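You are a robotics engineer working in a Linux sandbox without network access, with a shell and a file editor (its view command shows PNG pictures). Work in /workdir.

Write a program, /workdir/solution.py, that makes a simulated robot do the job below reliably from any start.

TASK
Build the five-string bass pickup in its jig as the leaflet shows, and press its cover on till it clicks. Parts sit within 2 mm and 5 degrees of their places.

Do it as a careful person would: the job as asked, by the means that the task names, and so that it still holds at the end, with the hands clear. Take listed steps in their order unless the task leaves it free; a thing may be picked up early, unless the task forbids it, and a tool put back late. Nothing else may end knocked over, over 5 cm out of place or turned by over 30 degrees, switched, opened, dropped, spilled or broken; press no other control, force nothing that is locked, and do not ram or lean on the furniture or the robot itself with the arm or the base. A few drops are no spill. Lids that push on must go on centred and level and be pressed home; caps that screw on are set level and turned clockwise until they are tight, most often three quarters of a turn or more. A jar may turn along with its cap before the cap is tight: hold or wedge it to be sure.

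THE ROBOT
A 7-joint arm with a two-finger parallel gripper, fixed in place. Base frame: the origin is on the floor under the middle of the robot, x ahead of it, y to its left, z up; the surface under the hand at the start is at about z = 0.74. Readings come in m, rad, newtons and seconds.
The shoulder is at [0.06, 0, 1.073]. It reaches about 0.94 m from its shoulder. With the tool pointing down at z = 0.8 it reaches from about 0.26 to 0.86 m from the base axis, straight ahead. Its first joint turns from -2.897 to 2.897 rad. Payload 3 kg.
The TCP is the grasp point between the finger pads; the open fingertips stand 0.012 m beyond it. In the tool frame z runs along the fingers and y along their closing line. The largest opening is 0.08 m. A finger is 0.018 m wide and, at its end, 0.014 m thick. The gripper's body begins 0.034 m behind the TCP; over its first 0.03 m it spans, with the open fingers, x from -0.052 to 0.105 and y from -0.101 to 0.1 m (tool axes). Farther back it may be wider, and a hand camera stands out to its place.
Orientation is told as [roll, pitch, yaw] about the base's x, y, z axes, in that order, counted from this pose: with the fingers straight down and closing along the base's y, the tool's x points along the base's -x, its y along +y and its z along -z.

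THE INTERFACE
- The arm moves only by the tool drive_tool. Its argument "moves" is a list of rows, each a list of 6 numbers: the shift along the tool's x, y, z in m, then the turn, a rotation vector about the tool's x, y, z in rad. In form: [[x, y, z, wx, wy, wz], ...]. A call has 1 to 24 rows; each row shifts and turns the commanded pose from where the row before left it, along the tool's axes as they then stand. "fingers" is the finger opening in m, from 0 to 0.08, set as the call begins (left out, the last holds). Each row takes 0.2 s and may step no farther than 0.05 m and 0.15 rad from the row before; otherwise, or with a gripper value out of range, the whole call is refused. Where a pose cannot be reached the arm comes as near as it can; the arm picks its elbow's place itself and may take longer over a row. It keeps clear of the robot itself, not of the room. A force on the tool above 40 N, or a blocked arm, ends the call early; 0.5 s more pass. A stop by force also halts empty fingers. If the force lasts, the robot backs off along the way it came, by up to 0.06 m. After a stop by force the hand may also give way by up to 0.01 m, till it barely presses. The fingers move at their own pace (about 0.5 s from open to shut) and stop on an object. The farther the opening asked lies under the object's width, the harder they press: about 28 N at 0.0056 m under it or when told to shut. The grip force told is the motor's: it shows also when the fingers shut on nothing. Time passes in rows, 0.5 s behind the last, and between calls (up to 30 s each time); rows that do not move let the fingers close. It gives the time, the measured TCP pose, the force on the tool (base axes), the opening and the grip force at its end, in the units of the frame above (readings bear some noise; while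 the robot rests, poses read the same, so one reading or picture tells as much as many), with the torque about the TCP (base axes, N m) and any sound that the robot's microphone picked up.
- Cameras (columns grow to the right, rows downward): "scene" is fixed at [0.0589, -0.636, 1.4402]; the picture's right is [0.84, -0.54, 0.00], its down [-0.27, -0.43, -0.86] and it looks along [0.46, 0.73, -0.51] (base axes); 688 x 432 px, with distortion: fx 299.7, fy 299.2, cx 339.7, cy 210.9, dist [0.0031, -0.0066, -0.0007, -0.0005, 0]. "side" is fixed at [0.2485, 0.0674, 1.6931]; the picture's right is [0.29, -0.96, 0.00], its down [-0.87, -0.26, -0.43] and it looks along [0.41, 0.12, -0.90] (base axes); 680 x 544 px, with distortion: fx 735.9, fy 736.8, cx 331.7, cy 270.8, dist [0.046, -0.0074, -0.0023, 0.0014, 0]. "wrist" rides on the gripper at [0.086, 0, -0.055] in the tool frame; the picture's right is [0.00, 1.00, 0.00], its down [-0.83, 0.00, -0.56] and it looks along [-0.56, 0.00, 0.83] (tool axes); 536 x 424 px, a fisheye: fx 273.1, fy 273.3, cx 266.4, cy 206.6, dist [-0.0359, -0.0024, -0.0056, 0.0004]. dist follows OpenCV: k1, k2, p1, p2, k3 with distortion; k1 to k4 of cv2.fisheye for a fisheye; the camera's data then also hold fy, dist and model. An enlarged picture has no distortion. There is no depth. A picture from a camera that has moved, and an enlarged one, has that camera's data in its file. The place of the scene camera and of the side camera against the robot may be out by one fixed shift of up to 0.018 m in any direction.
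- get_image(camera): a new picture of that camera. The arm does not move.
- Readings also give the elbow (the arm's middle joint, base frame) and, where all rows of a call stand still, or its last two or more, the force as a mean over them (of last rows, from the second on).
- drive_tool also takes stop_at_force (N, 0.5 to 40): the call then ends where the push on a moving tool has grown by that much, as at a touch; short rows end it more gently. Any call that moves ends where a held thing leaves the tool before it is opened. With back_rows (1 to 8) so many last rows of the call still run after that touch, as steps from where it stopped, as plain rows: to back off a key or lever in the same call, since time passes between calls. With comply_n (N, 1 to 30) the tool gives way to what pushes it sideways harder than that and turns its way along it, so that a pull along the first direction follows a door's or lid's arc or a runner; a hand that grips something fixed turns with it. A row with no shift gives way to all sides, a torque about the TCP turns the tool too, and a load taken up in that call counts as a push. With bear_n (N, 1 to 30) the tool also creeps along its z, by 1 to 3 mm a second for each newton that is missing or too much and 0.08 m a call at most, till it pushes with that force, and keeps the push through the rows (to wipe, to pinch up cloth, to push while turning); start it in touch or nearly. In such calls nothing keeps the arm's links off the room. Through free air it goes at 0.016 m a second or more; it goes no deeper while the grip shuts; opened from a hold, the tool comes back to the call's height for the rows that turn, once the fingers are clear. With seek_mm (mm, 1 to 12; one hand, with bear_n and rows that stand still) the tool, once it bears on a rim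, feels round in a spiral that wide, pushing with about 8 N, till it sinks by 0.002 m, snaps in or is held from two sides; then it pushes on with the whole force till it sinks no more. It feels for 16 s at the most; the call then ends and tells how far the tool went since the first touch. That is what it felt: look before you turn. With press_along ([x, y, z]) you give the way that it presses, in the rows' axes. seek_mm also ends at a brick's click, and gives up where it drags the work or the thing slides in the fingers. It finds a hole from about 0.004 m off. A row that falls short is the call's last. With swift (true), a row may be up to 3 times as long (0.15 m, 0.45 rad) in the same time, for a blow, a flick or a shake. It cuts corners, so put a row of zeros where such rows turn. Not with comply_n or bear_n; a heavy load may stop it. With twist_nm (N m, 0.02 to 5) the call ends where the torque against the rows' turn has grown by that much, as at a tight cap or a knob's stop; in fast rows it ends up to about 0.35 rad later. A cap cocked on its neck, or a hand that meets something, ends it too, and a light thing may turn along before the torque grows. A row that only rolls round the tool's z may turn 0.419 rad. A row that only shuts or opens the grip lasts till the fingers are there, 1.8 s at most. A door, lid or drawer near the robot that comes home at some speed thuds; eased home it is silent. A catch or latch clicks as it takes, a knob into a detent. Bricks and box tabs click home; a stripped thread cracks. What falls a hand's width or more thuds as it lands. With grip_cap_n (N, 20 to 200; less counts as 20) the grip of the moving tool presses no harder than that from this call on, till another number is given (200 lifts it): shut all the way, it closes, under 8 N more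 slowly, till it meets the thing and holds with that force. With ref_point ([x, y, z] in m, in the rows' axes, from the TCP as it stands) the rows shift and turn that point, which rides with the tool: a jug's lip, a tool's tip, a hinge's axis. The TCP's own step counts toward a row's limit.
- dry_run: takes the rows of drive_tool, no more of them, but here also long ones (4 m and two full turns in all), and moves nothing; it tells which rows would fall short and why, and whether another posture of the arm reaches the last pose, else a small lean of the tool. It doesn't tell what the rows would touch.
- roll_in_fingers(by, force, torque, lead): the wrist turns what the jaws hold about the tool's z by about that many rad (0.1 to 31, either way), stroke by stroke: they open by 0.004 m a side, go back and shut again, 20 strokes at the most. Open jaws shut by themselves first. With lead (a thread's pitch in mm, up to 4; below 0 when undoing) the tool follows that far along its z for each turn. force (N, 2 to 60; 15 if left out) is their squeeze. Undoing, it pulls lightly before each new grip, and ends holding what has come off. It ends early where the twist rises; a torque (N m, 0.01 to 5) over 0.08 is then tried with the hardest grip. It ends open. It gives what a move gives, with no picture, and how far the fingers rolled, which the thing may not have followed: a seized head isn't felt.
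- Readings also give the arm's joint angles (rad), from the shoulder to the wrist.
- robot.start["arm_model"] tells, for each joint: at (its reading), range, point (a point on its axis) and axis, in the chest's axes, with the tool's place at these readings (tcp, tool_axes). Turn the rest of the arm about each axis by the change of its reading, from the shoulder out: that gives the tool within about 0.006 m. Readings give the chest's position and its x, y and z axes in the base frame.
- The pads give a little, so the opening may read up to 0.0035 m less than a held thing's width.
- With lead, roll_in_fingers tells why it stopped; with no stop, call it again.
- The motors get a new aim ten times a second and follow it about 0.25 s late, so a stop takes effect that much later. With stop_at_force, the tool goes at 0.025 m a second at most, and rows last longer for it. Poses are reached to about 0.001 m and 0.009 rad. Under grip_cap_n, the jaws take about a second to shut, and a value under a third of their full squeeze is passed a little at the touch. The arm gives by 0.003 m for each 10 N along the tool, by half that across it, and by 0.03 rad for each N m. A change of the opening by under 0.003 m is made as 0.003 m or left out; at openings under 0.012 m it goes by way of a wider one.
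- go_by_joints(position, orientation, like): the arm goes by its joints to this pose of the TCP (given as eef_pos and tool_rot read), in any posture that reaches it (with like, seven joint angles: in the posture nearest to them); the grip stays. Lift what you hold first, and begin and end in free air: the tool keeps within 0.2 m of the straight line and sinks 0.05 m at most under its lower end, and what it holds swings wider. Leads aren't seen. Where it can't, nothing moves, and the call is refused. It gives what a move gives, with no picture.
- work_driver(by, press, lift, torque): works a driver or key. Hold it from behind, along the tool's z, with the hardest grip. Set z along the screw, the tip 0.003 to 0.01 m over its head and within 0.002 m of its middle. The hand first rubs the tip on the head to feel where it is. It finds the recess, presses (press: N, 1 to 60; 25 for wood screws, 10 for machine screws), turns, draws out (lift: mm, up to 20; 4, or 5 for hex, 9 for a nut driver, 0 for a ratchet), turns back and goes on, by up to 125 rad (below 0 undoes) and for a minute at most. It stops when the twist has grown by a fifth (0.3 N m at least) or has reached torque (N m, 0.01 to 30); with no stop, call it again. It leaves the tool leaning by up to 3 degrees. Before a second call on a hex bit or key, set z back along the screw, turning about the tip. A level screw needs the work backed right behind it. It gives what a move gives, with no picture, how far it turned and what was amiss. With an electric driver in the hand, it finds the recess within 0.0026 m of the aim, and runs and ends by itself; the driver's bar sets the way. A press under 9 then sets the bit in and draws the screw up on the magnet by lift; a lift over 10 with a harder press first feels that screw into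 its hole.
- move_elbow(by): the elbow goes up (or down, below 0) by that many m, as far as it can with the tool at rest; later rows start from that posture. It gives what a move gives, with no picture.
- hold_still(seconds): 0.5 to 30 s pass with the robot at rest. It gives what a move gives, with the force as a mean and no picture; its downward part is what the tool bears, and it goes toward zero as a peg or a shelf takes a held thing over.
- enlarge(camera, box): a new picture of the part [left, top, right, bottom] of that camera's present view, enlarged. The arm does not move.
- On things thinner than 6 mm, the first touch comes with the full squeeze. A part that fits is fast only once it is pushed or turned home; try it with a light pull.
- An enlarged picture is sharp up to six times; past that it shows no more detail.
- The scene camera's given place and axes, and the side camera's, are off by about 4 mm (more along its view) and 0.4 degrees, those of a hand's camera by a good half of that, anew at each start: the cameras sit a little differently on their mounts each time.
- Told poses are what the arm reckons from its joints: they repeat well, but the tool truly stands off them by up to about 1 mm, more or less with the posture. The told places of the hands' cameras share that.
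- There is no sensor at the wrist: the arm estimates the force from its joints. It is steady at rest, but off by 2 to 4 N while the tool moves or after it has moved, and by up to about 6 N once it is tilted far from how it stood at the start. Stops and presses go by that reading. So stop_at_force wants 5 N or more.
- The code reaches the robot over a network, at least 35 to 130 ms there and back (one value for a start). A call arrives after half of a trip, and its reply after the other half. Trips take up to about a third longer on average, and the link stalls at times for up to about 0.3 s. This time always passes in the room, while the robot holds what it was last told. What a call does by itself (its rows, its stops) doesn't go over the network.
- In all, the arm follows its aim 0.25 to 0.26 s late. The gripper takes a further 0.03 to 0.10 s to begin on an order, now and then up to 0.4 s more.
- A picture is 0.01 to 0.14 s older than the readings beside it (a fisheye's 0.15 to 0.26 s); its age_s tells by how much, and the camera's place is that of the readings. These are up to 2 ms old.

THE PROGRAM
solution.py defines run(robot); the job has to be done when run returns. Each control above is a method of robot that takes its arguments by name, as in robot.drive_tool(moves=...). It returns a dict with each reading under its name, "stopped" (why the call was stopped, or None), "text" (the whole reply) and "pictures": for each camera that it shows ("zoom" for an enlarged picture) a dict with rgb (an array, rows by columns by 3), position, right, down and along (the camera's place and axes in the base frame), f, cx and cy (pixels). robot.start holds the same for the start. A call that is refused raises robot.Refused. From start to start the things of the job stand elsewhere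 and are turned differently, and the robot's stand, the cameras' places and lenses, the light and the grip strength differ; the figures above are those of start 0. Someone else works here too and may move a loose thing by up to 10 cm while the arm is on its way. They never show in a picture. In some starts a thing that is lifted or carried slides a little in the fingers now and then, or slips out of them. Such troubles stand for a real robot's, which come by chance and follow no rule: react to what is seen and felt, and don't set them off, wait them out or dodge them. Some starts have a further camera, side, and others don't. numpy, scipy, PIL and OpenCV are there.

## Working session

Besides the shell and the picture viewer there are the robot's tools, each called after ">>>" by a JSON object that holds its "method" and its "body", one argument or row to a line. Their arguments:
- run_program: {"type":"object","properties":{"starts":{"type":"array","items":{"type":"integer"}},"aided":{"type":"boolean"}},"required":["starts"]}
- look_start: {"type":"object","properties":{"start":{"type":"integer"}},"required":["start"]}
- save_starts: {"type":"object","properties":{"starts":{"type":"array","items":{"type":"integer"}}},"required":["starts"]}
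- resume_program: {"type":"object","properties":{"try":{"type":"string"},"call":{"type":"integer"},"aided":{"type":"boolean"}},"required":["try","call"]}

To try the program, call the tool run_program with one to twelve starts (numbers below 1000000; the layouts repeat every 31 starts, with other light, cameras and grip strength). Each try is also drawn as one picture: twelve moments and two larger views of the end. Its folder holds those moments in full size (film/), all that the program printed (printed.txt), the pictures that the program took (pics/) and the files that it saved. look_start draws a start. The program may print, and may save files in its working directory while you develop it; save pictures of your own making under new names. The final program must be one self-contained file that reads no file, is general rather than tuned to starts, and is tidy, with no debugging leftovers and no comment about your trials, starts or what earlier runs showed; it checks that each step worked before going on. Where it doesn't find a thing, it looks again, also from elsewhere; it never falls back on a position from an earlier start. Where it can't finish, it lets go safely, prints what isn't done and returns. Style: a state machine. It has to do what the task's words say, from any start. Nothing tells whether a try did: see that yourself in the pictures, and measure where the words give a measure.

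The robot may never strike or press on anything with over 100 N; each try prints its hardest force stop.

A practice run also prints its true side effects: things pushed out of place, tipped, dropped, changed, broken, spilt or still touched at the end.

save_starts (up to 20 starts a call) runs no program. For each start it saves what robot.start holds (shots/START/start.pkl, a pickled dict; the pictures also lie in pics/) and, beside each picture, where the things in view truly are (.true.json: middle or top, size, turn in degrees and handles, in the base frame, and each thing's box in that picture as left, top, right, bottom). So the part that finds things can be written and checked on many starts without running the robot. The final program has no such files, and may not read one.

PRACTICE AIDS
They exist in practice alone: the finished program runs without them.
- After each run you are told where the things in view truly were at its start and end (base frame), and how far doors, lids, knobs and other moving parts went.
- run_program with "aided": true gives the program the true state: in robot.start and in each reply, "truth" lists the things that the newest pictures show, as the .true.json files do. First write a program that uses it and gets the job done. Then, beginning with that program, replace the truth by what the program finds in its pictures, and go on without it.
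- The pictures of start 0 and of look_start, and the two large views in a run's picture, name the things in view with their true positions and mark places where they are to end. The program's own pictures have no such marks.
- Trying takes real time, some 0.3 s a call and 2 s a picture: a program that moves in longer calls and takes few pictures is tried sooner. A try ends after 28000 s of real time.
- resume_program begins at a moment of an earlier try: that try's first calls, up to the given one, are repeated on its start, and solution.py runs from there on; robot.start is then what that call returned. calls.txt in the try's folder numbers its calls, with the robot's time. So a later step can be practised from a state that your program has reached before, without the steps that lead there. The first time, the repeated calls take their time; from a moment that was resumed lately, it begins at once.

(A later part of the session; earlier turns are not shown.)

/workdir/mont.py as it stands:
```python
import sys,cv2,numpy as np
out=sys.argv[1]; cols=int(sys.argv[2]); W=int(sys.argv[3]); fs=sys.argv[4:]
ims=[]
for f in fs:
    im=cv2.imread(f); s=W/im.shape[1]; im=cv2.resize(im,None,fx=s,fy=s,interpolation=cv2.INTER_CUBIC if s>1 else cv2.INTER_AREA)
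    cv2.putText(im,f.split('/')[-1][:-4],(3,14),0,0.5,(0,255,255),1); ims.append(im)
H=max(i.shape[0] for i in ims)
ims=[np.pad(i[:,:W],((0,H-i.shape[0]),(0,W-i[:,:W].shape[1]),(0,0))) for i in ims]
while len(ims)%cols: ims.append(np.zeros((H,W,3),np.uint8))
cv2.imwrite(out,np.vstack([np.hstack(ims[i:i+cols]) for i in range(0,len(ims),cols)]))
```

View /workdir/v/a.png

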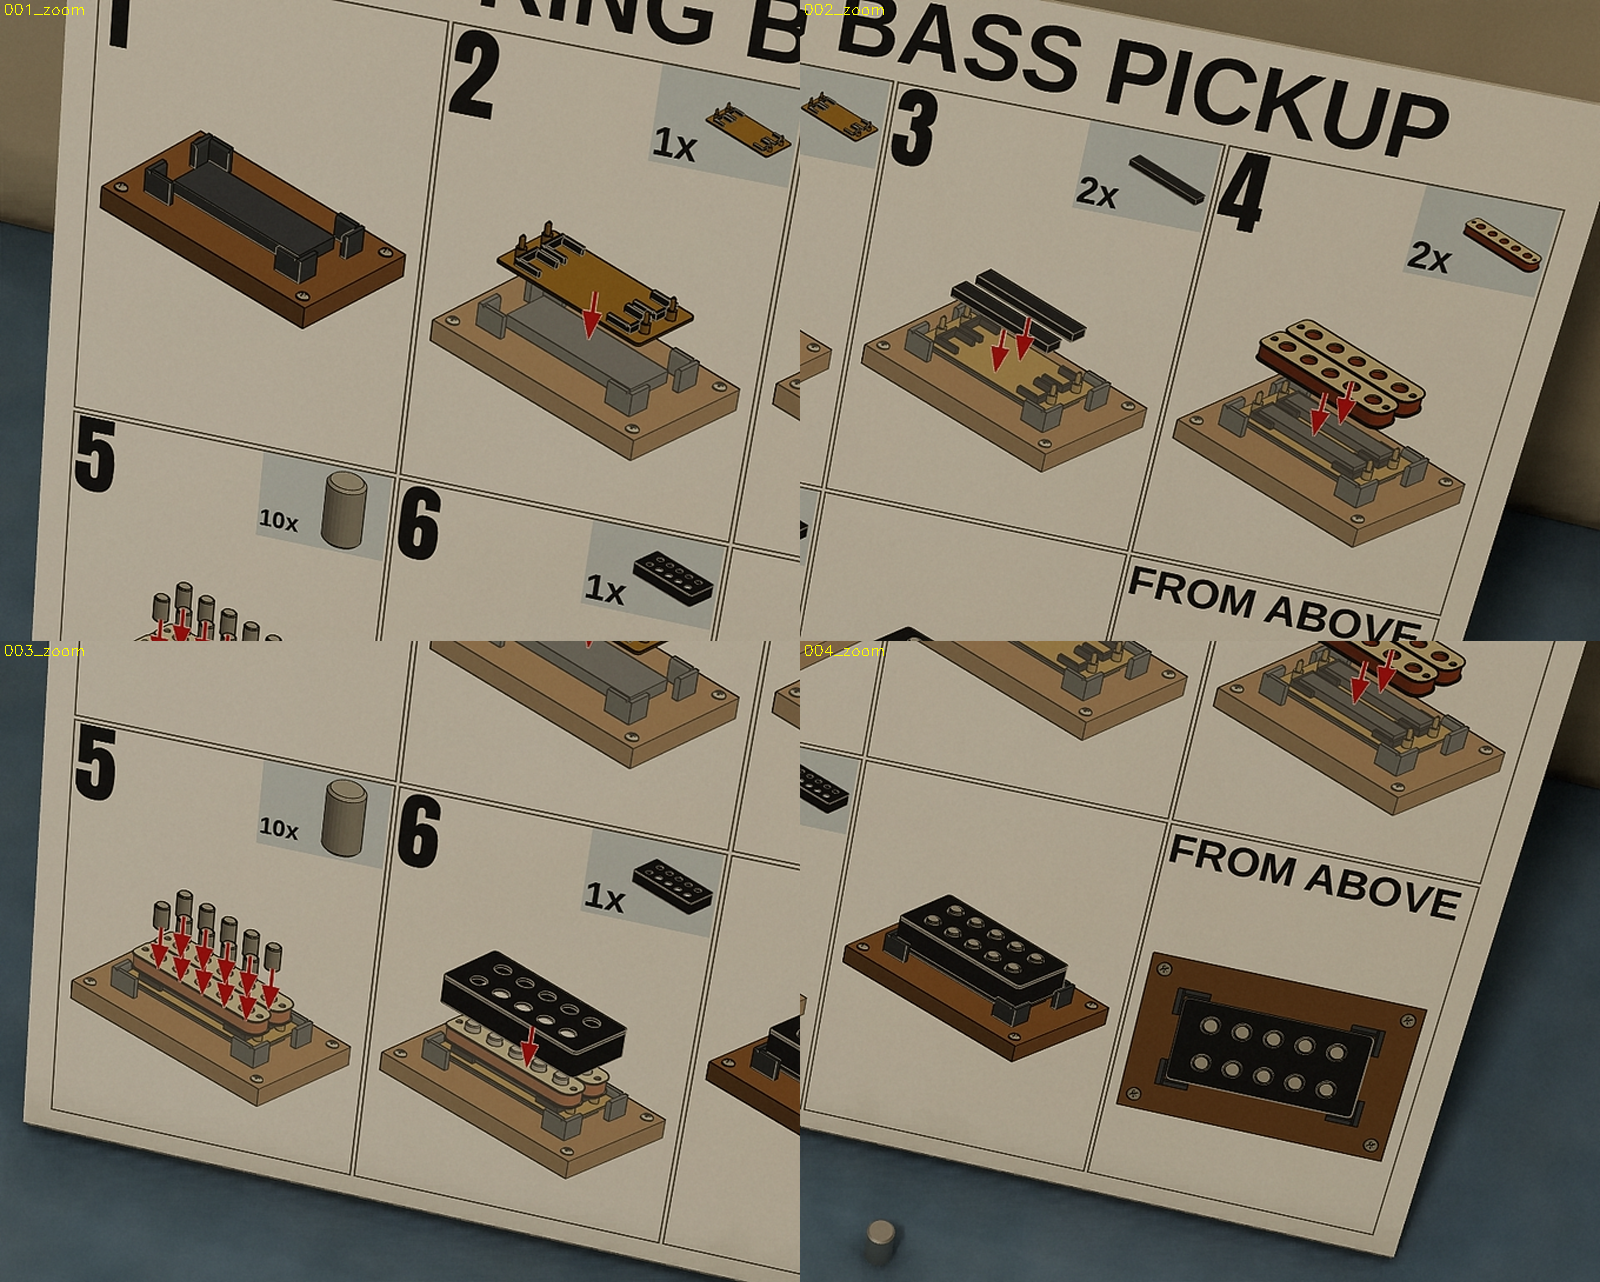

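View /workdir/v/b.png

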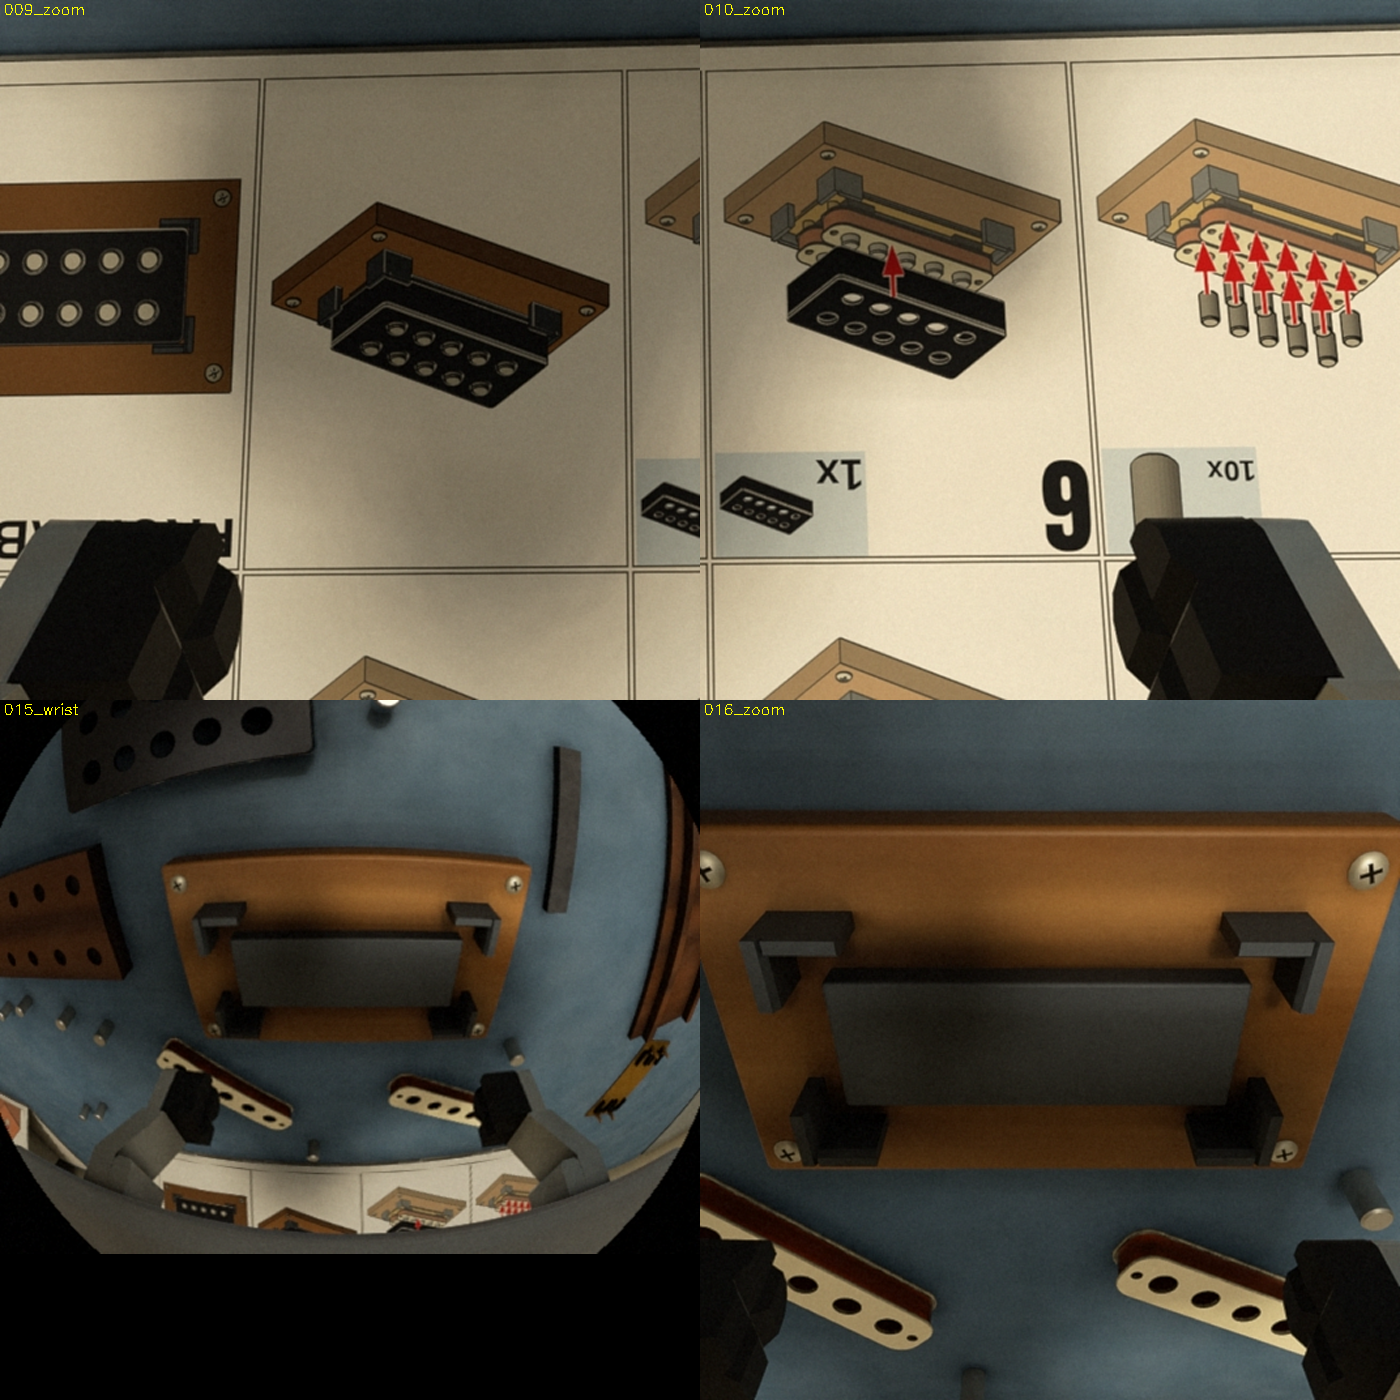

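```bash
cd /workdir; mkdir -p dev; cat > dev/mini.py <<'E'
import numpy as np, cv2, pickle, time, os
from scipy.spatial.transform import Rotation as Rot
np.set_printoptions(precision=4,suppress=True,linewidth=200)
R0=np.diag([-1.,1,-1])
def Rz(a): return Rot.from_euler('z',a).as_matrix()
def Ry(a): return Rot.from_euler('y',a).as_matrix()
def Rx(a): return Rot.from_euler('x',a).as_matrix()
class A:
    def __init__(s,robot): s.rb=robot; s.r=robot.start
    def pose(s): return np.array(s.r['eef_pos']), Rot.from_euler('xyz',s.r['tool_rot']).as_matrix()@R0
    def drive(s,rows,**k):
        s.r=s.rb.drive_tool(moves=[[float(x) for x in q] for q in rows],**k); return s.r
    def goto(s,p,R,step=0.045,still=0,**k):
        p=np.array(p);p0,Ra=s.pose()
        rv=Rot.from_matrix(Ra.T@R).as_rotvec()
        n=int(max(1,np.ceil(np.linalg.norm(p-p0)/step),np.ceil(np.linalg.norm(rv)/0.14)))
        rows=[];Rc=Ra
        for i in range(n):
            rows.append(list(Rc.T@((p-p0)/n))+list(rv/n)); Rc=Rc@Rot.from_rotvec(rv/n).as_matrix()
        rows+=[[0]*6]*still
        for i in range(0,len(rows),24): s.drive(rows[i:i+24],**k)
        return s.r
    def err(s,p,R):
        p0,Ra=s.pose(); return (p0-p)*1000, Rot.from_matrix(Ra@R.T).as_rotvec()*1000
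    def show(s,t=''):
        r=s.r; print(t,r['clock'],r['eef_pos'],r['tool_rot'],r['wrist_force'],r['gripper_width'],r['finger_force'],r['stopped'])
E
cat dev/mini.py > solution.py; cat >> solution.py <<'E'
def run(robot):
    print(os.getcwd(), os.cpu_count())
    a=A(robot)
    p=np.array([0.6,0.16,0.86])
    a.goto(p,R0); a.show('arrive')
    for i in range(3): a.drive([[0]*6]); a.show('zero')
    a.r=robot.hold_still(seconds=2); a.show('hold')
    for ax in range(3):
        for d in [0.0002]*5+[-0.0002]*5+[0.001,0.001,-0.001,-0.001]:
            row=[0]*6; row[ax]=d; a.drive([row]); a.show(f'ax{ax} {d}')
    for ax in (3,5):
        for d in [0.003]*4+[-0.003]*4:
            row=[0]*6; row[ax]=d; a.drive([row]); a.show(f'ax{ax} {d}')
    for p in ([0.5,0.1,0.85],[0.6,0.16,0.86],[0.7,0.2,0.86],[0.6,0.16,0.86]):
        for i in range(4):
            a.goto(p,R0); print(p,*a.err(p,R0))
    print(robot.dry_run(moves=[[-0.33,0,0.1,0,0,0]]))
    print(robot.dry_run(moves=[[-0.1,0,0.1,0,0,0]]))
E
```

```text
(no output)
```

>>> {"method": "run_program", "body": {
  "starts": [0]
}}

```text
start 0: the program ran to its end; ended at 66 s after 81 calls; force stops 0; side effects: none; picture: runs/005_start0/film.png
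truly, at the start (base frame, m): brass baseplate middle [0.736, 0.428, 0.748], turned -11.0 degrees; bar magnet middle [0.535, 0.255, 0.743], turned 5.0 degrees; pickup coil middle [0.7, 0.083, 0.746], turned 46.0 degrees; bar magnet middle [0.515, 0.42, 0.756], turned 104.0 degrees; pickup coil middle [0.717, 0.233, 0.746], turned -118.0 degrees; steel pole middle [0.644, -0.03, 0.748], turned -106.0 degrees; steel pole middle [0.491, 0.173, 0.748], turned 35.0 degrees; steel pole middle [0.663, 0.26, 0.748], turned 84.0 degrees; steel pole middle [0.778, 0.135, 0.748], turned 90.0 degrees; steel pole middle [0.762, -0.066, 0.748], turned 155.0 degrees; steel pole middle [0.646, -0.124, 0.748], turned 119.0 degrees; steel pole middle [0.775, -0.098, 0.748], turned 48.0 degrees; steel pole middle [0.653, 0.005, 0.748], turned 134.0 degrees; steel pole middle [0.468, -0.053, 0.748], turned -169.0 degrees; steel pole middle [0.637, -0.081, 0.748], turned -170.0 degrees; pickup cover middle [0.49, 0.096, 0.75], turned -87.0 degrees
truly, at the end (base frame, m): brass baseplate middle [0.736, 0.428, 0.748], turned -11.0 degrees; bar magnet middle [0.535, 0.255, 0.743], turned 5.0 degrees; pickup coil middle [0.7, 0.083, 0.746], turned 46.0 degrees; bar magnet middle [0.515, 0.42, 0.756], turned 104.0 degrees; pickup coil middle [0.717, 0.233, 0.746], turned -118.0 degrees; steel pole middle [0.644, -0.03, 0.748], turned -106.0 degrees; steel pole middle [0.491, 0.173, 0.748], turned 35.0 degrees; steel pole middle [0.663, 0.26, 0.748], turned 84.0 degrees; steel pole middle [0.778, 0.135, 0.748], turned 90.0 degrees; steel pole middle [0.762, -0.066, 0.748], turned 155.0 degrees; steel pole middle [0.646, -0.124, 0.748], turned 119.0 degrees; steel pole middle [0.775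, -0.098, 0.748], turned 48.0 degrees; steel pole middle [0.653, 0.005, 0.748], turned 134.0 degrees; steel pole middle [0.468, -0.053, 0.748], turned -169.0 degrees; steel pole middle [0.637, -0.081, 0.748], turned -170.0 degrees; pickup cover middle [0.49, 0.096, 0.75], turned -87.0 degrees
08 0.1 None
ax3 0.003 42.8 [0.6006, 0.1599, 0.8601] [-0.007, 0.005, 0.0] [-1.8, -0.2, -1.2] 0.08 0.1 None
ax3 0.003 43.5 [0.6005, 0.16, 0.8602] [-0.012, -0.004, 0.0] [-1.2, 0.1, -1.8] 0.08 0.1 None
ax3 -0.003 44.3 [0.6005, 0.16, 0.8601] [-0.012, -0.004, 0.0] [-1.2, 0.1, -1.7] 0.08 0.1 None
ax3 -0.003 45.0 [0.6005, 0.16, 0.8601] [-0.012, -0.004, 0.0] [-1.2, 0.1, -1.8] 0.08 0.1 None
ax3 -0.003 45.8 [0.6005, 0.1599, 0.8601] [0.0, 0.0, 0.0] [-1.6, 0.2, -1.0] 0.08 0.1 None
ax3 -0.003 46.6 [0.6005, 0.1598, 0.8602] [0.0, 0.0, 0.0] [-1.7, 0.1, -0.9] 0.08 0.1 None
ax5 0.003 47.3 [0.6005, 0.1598, 0.8601] [0.0, 0.0, 0.0] [-1.7, 0.1, -0.9] 0.08 0.0 None
ax5 0.003 48.1 [0.6005, 0.1598, 0.8602] [0.0, 0.0, -0.009] [-1.0, -0.1, -0.8] 0.08 0.1 None
ax5 0.003 48.8 [0.6005, 0.1598, 0.8601] [0.0, 0.0, -0.009] [-0.9, -0.1, -0.7] 0.08 0.0 None
ax5 0.003 49.6 [0.6005, 0.1598, 0.8602] [0.0, 0.0, -0.009] [-1.0, -0.1, -0.8] 0.08 0.1 None
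ax5 -0.003 50.3 [0.6005, 0.1598, 0.8602] [0.0, 0.0, -0.009] [-0.9, -0.1, -0.8] 0.08 0.1 None
ax5 -0.003 51.1 [0.6005, 0.1598, 0.8602] [0.0, 0.0, -0.009] [-1.0, -0.1, -0.8] 0.08 0.0 None
ax5 -0.003 51.8 [0.6005, 0.1598, 0.8602] [0.0, 0.0, -0.009] [-0.9, -0.1, -0.8] 0.08 0.1 None
ax5 -0.003 52.6 [0.6005, 0.1598, 0.8602] [0.0, 0.0, 0.0] [-0.6, -0.1, -0.2] 0.08 0.1 None
[0.5, 0.1, 0.85] [-0.6  0.3 -0.7] [ 0. -2.  0.]
[0.5, 0.1, 0.85] [ 0.8 -0.3  0.4] [0. 0. 0.]
[0.5, 0.1, 0.85] [-0.4  0.4  0.6] [0. 0. 0.]
[0.5, 0.1, 0.85] [ 0.8  0.1 -0.2] [0. 0. 0.]
[0.6, 0.16, 0.86] [-0.6  0.1 -0.4] [-2.     4.     0.004]
[0.6, 0.16, 0.86] [ 0.1 -0.3 -0.5] [0. 0. 0.]
[0.6, 0.16, 0.86] [ 0.  -0.2  0.7] [0. 0. 0.]
[0.6, 0.16, 0.86] [-0.1  0.1 -0.1] [0. 0. 0.]
[0.7, 0.2, 0.86] [ 0.2 -0.2 -0.8] [-2.     4.     0.004]
[0.7, 0.2, 0.86] [0.1 0.7 1.1] [ 7.     -3.      0.0105]
[0.7, 0.2, 0.86] [-0.2 -0.2  0.1] [-5.     -7.     -0.0175]
[0.7, 0.2, 0.86] [-0.2 -0.4 -0.1] [0. 2. 0.]
[0.6, 0.16, 0.86] [-0.4  0.4 -0.1] [ 2.    -4.     0.004]
[0.6, 0.16, 0.86] [ 1.  -0.1  0.2] [0. 2. 0.]
[0.6, 0.16, 0.86] [-0.3 -0.4  0.1] [0. 0. 0.]
[0.6, 0.16, 0.86] [0.1 0.4 0.1] [0. 0. 0.]
{'stopped': None, 'text': 'would fall short: row 1 (row 1: the arm is stretched; short by 0.088 m and 0.0 rad; no clear posture reaches the last pose from here)', 'would fall short': 'row 1 (row 1: the arm is stretched; short by 0.088 m and 0.0 rad; no clear posture reaches the last pose from here)', 'pictures': {}}
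{'stopped': None, 'text': 'every row is in reach', 'every row is in reach': '', 'pictures': {}}
```

```bash
cd /workdir; head -62 runs/005_start0/printed.txt
```

```text
/workdir/runs/005_start0 2
arrive 3.3 [0.6004, 0.1612, 0.8611] [0.0, 0.0, 0.0] [-0.4, -0.5, -0.8] 0.08 0.0 None
zero 4.8 [0.6003, 0.1597, 0.8598] [0.0, 0.0, 0.0] [-0.6, -0.8, 0.4] 0.08 0.0 None
zero 5.6 [0.6003, 0.1598, 0.8599] [0.0, 0.0, 0.0] [-0.6, -0.9, 0.4] 0.08 0.0 None
zero 6.3 [0.6003, 0.1598, 0.8599] [0.0, 0.0, 0.0] [-0.7, -0.8, 0.4] 0.08 0.2 None
hold 8.9 [0.6003, 0.1598, 0.8599] [0.0, 0.0, 0.0] [-0.7, -0.8, 0.3] 0.08 0.0 None
ax0 0.0002 9.6 [0.6003, 0.1598, 0.8599] [0.0, 0.0, 0.0] [-0.7, -0.8, 0.2] 0.08 0.1 None
ax0 0.0002 10.4 [0.6003, 0.1598, 0.8599] [0.0, 0.0, 0.0] [-0.7, -0.8, 0.3] 0.08 0.0 None
ax0 0.0002 11.2 [0.6003, 0.1598, 0.8599] [0.0, 0.0, 0.0] [-0.8, -0.8, 0.3] 0.08 0.0 None
ax0 0.0002 11.9 [0.5994, 0.1601, 0.8602] [0.0, 0.0, 0.0] [-0.9, -0.7, -0.3] 0.08 0.1 None
ax0 0.0002 12.7 [0.5995, 0.16, 0.8602] [0.0, 0.0, 0.0] [-0.8, -0.7, -0.3] 0.08 0.1 None
ax0 -0.0002 13.4 [0.5995, 0.16, 0.8602] [0.0, 0.0, 0.0] [-0.9, -0.7, -0.3] 0.08 0.0 None
ax0 -0.0002 14.2 [0.5995, 0.16, 0.8602] [0.0, 0.0, 0.0] [-0.8, -0.6, -0.4] 0.08 0.0 None
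ax0 -0.0002 14.9 [0.6005, 0.1597, 0.86] [0.0, 0.0, 0.0] [-1.1, -0.4, -1.0] 0.08 0.0 None
ax0 -0.0002 15.7 [0.6005, 0.1598, 0.86] [0.0, 0.0, 0.0] [-1.1, -0.4, -1.0] 0.08 0.0 None
ax0 -0.0002 16.4 [0.6005, 0.1598, 0.86] [0.0, 0.0, 0.0] [-1.1, -0.3, -1.0] 0.08 0.1 None
ax0 0.001 17.2 [0.5995, 0.1603, 0.8599] [0.0, 0.0, 0.0] [-1.1, -0.5, -1.0] 0.08 0.1 None
ax0 0.001 17.9 [0.5981, 0.1599, 0.8601] [0.0, 0.0, 0.0] [-1.0, -0.8, -1.2] 0.08 0.0 None
ax0 -0.001 18.7 [0.5992, 0.1595, 0.8601] [0.0, 0.0, 0.0] [-0.9, -0.3, -0.6] 0.08 0.2 None
ax0 -0.001 19.4 [0.6004, 0.1598, 0.86] [0.0, 0.0, 0.0] [-0.7, 0.4, -0.6] 0.08 0.0 None
ax1 0.0002 20.2 [0.6004, 0.1598, 0.86] [0.0, 0.0, 0.0] [-0.6, 0.4, -0.5] 0.08 0.1 None
ax1 0.0002 20.9 [0.6004, 0.1598, 0.86] [0.0, 0.0, 0.0] [-0.7, 0.4, -0.5] 0.08 0.1 None
ax1 0.0002 21.7 [0.6004, 0.1598, 0.86] [0.0, 0.0, 0.0] [-0.6, 0.4, -0.5] 0.08 0.0 None
ax1 0.0002 22.4 [0.6011, 0.1608, 0.86] [0.0, 0.0, 0.0] [-0.8, -0.3, -0.5] 0.08 0.0 None
ax1 0.0002 23.2 [0.6011, 0.1607, 0.86] [0.0, 0.0, 0.0] [-0.8, -0.3, -0.5] 0.08 0.1 None
ax1 -0.0002 24.0 [0.6011, 0.1608, 0.86] [0.0, 0.0, 0.0] [-0.8, -0.3, -0.5] 0.08 0.0 None
ax1 -0.0002 24.7 [0.6011, 0.1607, 0.86] [0.0, 0.0, 0.0] [-0.8, -0.3, -0.5] 0.08 0.0 None
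ax1 -0.0002 25.5 [0.6011, 0.1608, 0.86] [0.0, 0.0, 0.0] [-0.8, -0.3, -0.5] 0.08 0.1 None
ax1 -0.0002 26.2 [0.6005, 0.1598, 0.86] [0.0, 0.0, 0.0] [-1.5, 0.0, -0.1] 0.08 0.1 None
ax1 -0.0002 27.0 [0.6005, 0.1598, 0.8599] [0.0, 0.0, 0.0] [-1.5, 0.0, -0.2] 0.08 0.1 None
ax1 0.001 27.7 [0.601, 0.1606, 0.8599] [0.0, 0.0, 0.0] [-2.1, 0.0, 0.2] 0.08 0.0 None
ax1 0.001 28.5 [0.6006, 0.1623, 0.8601] [0.0, 0.0, 0.0] [-1.9, 0.2, 0.2] 0.08 0.1 None
ax1 -0.001 29.2 [0.6003, 0.1612, 0.8602] [0.0, 0.0, 0.0] [-1.6, 0.5, 0.5] 0.08 0.2 None
ax1 -0.001 30.0 [0.6004, 0.1598, 0.86] [0.0, 0.0, 0.0] [-1.7, 1.2, 0.4] 0.08 0.1 None
ax2 0.0002 30.7 [0.6004, 0.1599, 0.8599] [0.0, 0.0, 0.0] [-1.7, 1.2, 0.4] 0.08 0.1 None
ax2 0.0002 31.5 [0.6004, 0.1599, 0.8599] [0.0, 0.0, 0.0] [-1.7, 1.1, 0.4] 0.08 0.0 None
ax2 0.0002 32.2 [0.6004, 0.1598, 0.8599] [0.0, 0.0, 0.0] [-1.6, 1.2, 0.4] 0.08 0.1 None
ax2 0.0002 33.0 [0.6003, 0.1597, 0.8587] [0.0, 0.0, 0.0] [-1.5, 0.7, 0.7] 0.08 0.0 None
ax2 0.0002 33.8 [0.6003, 0.1598, 0.8588] [0.0, 0.0, 0.0] [-1.5, 0.7, 0.6] 0.08 0.1 None
ax2 -0.0002 34.5 [0.6003, 0.1597, 0.8588] [0.0, 0.0, 0.0] [-1.5, 0.7, 0.7] 0.08 0.0 None
ax2 -0.0002 35.3 [0.6003, 0.1597, 0.8588] [0.0, 0.0, 0.0] [-1.5, 0.7, 0.6] 0.08 0.0 None
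ax2 -0.0002 36.0 [0.6005, 0.1599, 0.8601] [0.0, 0.0, 0.0] [-2.1, 0.7, -0.3] 0.08 0.0 None
ax2 -0.0002 36.8 [0.6004, 0.1599, 0.86] [0.0, 0.0, 0.0] [-2.1, 0.7, -0.3] 0.08 0.1 None
ax2 -0.0002 37.5 [0.6004, 0.1599, 0.8601] [0.0, 0.0, 0.0] [-2.1, 0.7, -0.4] 0.08 0.1 None
ax2 0.001 38.3 [0.6003, 0.16, 0.8591] [0.0, 0.0, 0.0] [-1.9, 0.0, -0.9] 0.08 0.1 None
ax2 0.001 39.0 [0.6004, 0.1599, 0.8579] [0.0, 0.0, 0.0] [-1.9, 0.9, -1.2] 0.08 0.0 None
ax2 -0.001 39.8 [0.6006, 0.1599, 0.8592] [0.0, 0.0, 0.0] [-2.0, 0.6, -0.6] 0.08 0.1 None
ax2 -0.001 40.5 [0.6005, 0.1599, 0.8602] [0.0, 0.0, 0.0] [-1.8, -0.2, -1.1] 0.08 0.1 None
ax3 0.003 41.3 [0.6005, 0.1599, 0.8601] [0.0, 0.0, 0.0] [-1.7, -0.2, -1.1] 0.08 0.0 None
ax3 0.003 42.0 [0.6005, 0.1599, 0.8601] [0.0, 0.0, 0.0] [-1.8, -0.2, -1.1] 0.08 0.1 None
ax3 0.003 42.8 [0.6006, 0.1599, 0.8601] [-0.007, 0.005, 0.0] [-1.8, -0.2, -1.2] 0.08 0.1 None
ax3 0.003 43.5 [0.6005, 0.16, 0.8602] [-0.012, -0.004, 0.0] [-1.2, 0.1, -1.8] 0.08 0.1 None
ax3 -0.003 44.3 [0.6005, 0.16, 0.8601] [-0.012, -0.004, 0.0] [-1.2, 0.1, -1.7] 0.08 0.1 None
ax3 -0.003 45.0 [0.6005, 0.16, 0.8601] [-0.012, -0.004, 0.0] [-1.2, 0.1, -1.8] 0.08 0.1 None
ax3 -0.003 45.8 [0.6005, 0.1599, 0.8601] [0.0, 0.0, 0.0] [-1.6, 0.2, -1.0] 0.08 0.1 None
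ax3 -0.003 46.6 [0.6005, 0.1598, 0.8602] [0.0, 0.0, 0.0] [-1.7, 0.1, -0.9] 0.08 0.1 None
ax5 0.003 47.3 [0.6005, 0.1598, 0.8601] [0.0, 0.0, 0.0] [-1.7, 0.1, -0.9] 0.08 0.0 None
ax5 0.003 48.1 [0.6005, 0.1598, 0.8602] [0.0, 0.0, -0.009] [-1.0, -0.1, -0.8] 0.08 0.1 None
ax5 0.003 48.8 [0.6005, 0.1598, 0.8601] [0.0, 0.0, -0.009] [-0.9, -0.1, -0.7] 0.08 0.0 None
ax5 0.003 49.6 [0.6005, 0.1598, 0.8602] [0.0, 0.0, -0.009] [-1.0, -0.1, -0.8] 0.08 0.1 None
ax5 -0.003 50.3 [0.6005, 0.1598, 0.8602] [0.0, 0.0, -0.009] [-0.9, -0.1, -0.8] 0.08 0.1 None
ax5 -0.003 51.1 [0.6005, 0.1598, 0.8602] [0.0, 0.0, -0.009] [-1.0, -0.1, -0.8] 0.08 0.0 None
```

```bash
cd /workdir; cat >> dev/mini.py <<'E'
CP=np.array([0.086,0,-0.055]); CA=np.array([-0.5633,0,0.8263])
def fish(P,pic):
    R=np.array([pic['right'],pic['down'],pic['along']]); X=(np.atleast_2d(P)-pic['position'])@R.T
    r=np.hypot(X[:,0],X[:,1]); th=np.arctan2(r,X[:,2]); k=pic['dist']
    td=th*(1+k[0]*th**2+k[1]*th**4+k[2]*th**6+k[3]*th**8); s=td/np.maximum(r,1e-9)
    return np.c_[pic['f']*X[:,0]*s+pic['cx'],pic['fy']*X[:,1]*s+pic['cy']]
class B(A):
    def __init__(s,robot):
        A.__init__(s,robot); s.cp,s.cR=A.pose(s); s.w=robot.start['pictures']['wrist']; s.log=[]
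    def goto(s,p,R,step=0.045,still=1,**k):
        p=np.array(p,float);p0,Ra=s.cp,s.cR
        rv=Rot.from_matrix(Ra.T@R).as_rotvec()
        n=int(max(1,np.ceil(np.linalg.norm(p-p0)/step),np.ceil(np.linalg.norm(rv)/0.14)))
        rows=[];Rc=Ra
        for i in range(n):
            rows.append(list(Rc.T@((p-p0)/n))+list(rv/n)); Rc=Rc@Rot.from_rotvec(rv/n).as_matrix()
        rows+=[[0]*6]*still
        for i in range(0,len(rows),24): s.drive(rows[i:i+24],**k)
        s.cp,s.cR=p,R
        e=s.err(p,R)
        if s.r['stopped'] or np.abs(e[0]).max()>4 or np.abs(e[1]).max()>30: print('SHORT',e,s.r['stopped']); s.cp,s.cR=s.pose()
        return s.r
    def cam(s):
        p,R=s.pose(); c=dict(s.w); c['position']=p+R@CP; c['along']=R@CA; c['right']=R[:,1]; c['down']=np.cross(c['along'],c['right']); return c
    def zoom(s,P,rad,tag):
        c=s.cam(); P=np.array(P)
        uv=fish([P+rad*c['right'],P-rad*c['right'],P+rad*c['down'],P-rad*c['down']],c)
        b=[int(max(0,uv[:,0].min())),int(max(0,uv[:,1].min())),int(min(535,uv[:,0].max())),int(min(423,uv[:,1].max()))]
        z=s.rb.enlarge(camera='wrist',box=b)['pictures']['zoom']
        s.log.append(dict(tag=tag,pic=z,r={k:v for k,v in s.r.items() if k!='pictures'})); return z
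    def raw(s,tag):
        z=s.rb.get_image(camera='wrist')['pictures']['wrist']
        s.log.append(dict(tag=tag,pic=z,r={k:v for k,v in s.r.items() if k!='pictures'})); return z
    def view(s,P,dist,yaw,pitch=0):
        R=Rz(yaw)@Ry(pitch)@R0
        s.goto(np.array(P)-R@(CP+dist*CA),R,still=2)
    def save(s): pickle.dump(s.log,open('log.pkl','wb'))
E
cat dev/mini.py > solution.py; cat >> solution.py <<'E'
def run(robot):
    a=B(robot)
    a.goto([0.5,0.3,0.95],R0)
    J=[0.595,0.175,0.76]
    for yaw,pitch in [(0,0),(0,0.45),(-0.8,0),(-1.57,0),(-1.57,0.45),(-2.1,0),(0,-0.3),(0.8,0),(1.57,0),(1.57,0.45),(2.3,0),(3.1,0),(1.57,0.1),(0,0.1)]:
        a.view(J,0.17,yaw,pitch); a.zoom(J,0.08,'jig')
    for name,P,rad,yaws in [('cover',[0.49,0.096,0.755],0.06,[0,1.57]),('pole',[0.491,0.173,0.75],0.02,[1.57,0]),('magnet',[0.535,0.255,0.743],0.045,[0,1.57]),('coil',[0.717,0.233,0.748],0.055,[1.0,-0.5]),('plate',[0.736,0.428,0.745],0.06,[-0.2,1.37])]:
        for yaw in yaws:
            for pitch in (0,0.45) if name!='plate' else (-0.3,0.0):
                a.view(P,0.16,yaw,pitch); a.zoom(P,rad,name)
    a.goto([0.5,0.3,0.95],R0)
    for w in (0.08,0.05,0.02,0.0):
        a.goto([0.4,0.1,0.85],R0,fingers=w,still=4); a.raw('f'); a.zoom(a.pose()[0],0.03 if w<0.03 else 0.06,'f')
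    a.save()
E
```

```text
(no output)
```

>>> {"method": "run_program", "body": {
  "starts": [0]
}}

```text
start 0: the program ran to its end; ended at 91 s after 82 calls; force stops 0; side effects: none; picture: runs/006_start0/film.png
truly, at the start (base frame, m): brass baseplate middle [0.736, 0.428, 0.748], turned -11.0 degrees; bar magnet middle [0.535, 0.255, 0.743], turned 5.0 degrees; pickup coil middle [0.7, 0.083, 0.746], turned 46.0 degrees; bar magnet middle [0.515, 0.42, 0.756], turned 104.0 degrees; pickup coil middle [0.717, 0.233, 0.746], turned -118.0 degrees; steel pole middle [0.644, -0.03, 0.748], turned -106.0 degrees; steel pole middle [0.491, 0.173, 0.748], turned 35.0 degrees; steel pole middle [0.663, 0.26, 0.748], turned 84.0 degrees; steel pole middle [0.778, 0.135, 0.748], turned 90.0 degrees; steel pole middle [0.762, -0.066, 0.748], turned 155.0 degrees; steel pole middle [0.646, -0.124, 0.748], turned 119.0 degrees; steel pole middle [0.775, -0.098, 0.748], turned 48.0 degrees; steel pole middle [0.653, 0.005, 0.748], turned 134.0 degrees; steel pole middle [0.468, -0.053, 0.748], turned -169.0 degrees; steel pole middle [0.637, -0.081, 0.748], turned -170.0 degrees; pickup cover middle [0.49, 0.096, 0.75], turned -87.0 degrees
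truly, at the end (base frame, m): brass baseplate middle [0.736, 0.428, 0.748], turned -11.0 degrees; bar magnet middle [0.535, 0.255, 0.743], turned 5.0 degrees; pickup coil middle [0.7, 0.083, 0.746], turned 46.0 degrees; bar magnet middle [0.515, 0.42, 0.756], turned 104.0 degrees; pickup coil middle [0.717, 0.233, 0.746], turned -118.0 degrees; steel pole middle [0.644, -0.03, 0.748], turned -106.0 degrees; steel pole middle [0.491, 0.173, 0.748], turned 35.0 degrees; steel pole middle [0.663, 0.26, 0.748], turned 84.0 degrees; steel pole middle [0.778, 0.135, 0.748], turned 90.0 degrees; steel pole middle [0.762, -0.066, 0.748], turned 155.0 degrees; steel pole middle [0.646, -0.124, 0.748], turned 119.0 degrees; steel pole middle [0.775, -0.098, 0.748], turned 48.0 degrees; steel pole middle [0.653, 0.005, 0.748], turned 134.0 degrees; steel pole middle [0.468, -0.053, 0.748], turned -169.0 degrees; steel pole middle [0.637, -0.081, 0.748], turned -170.0 degrees; pickup cover middle [0.49, 0.096, 0.75], turned -87.0 degrees
```

```bash
cd /workdir; cat runs/006_start0/printed.txt; P=runs/006_start0/pics; ls $P/*.png | wc -l; F=($(ls $P/*.png | tail -n +4)); python3 mont.py v/a.png 4 500 ${F[@]:0:12};  python3 mont.py v/b.png 4 500 ${F[@]:14:12}; python3 mont.py v/c.png 4 500 ${F[@]:26:16}
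```

```text
45
```

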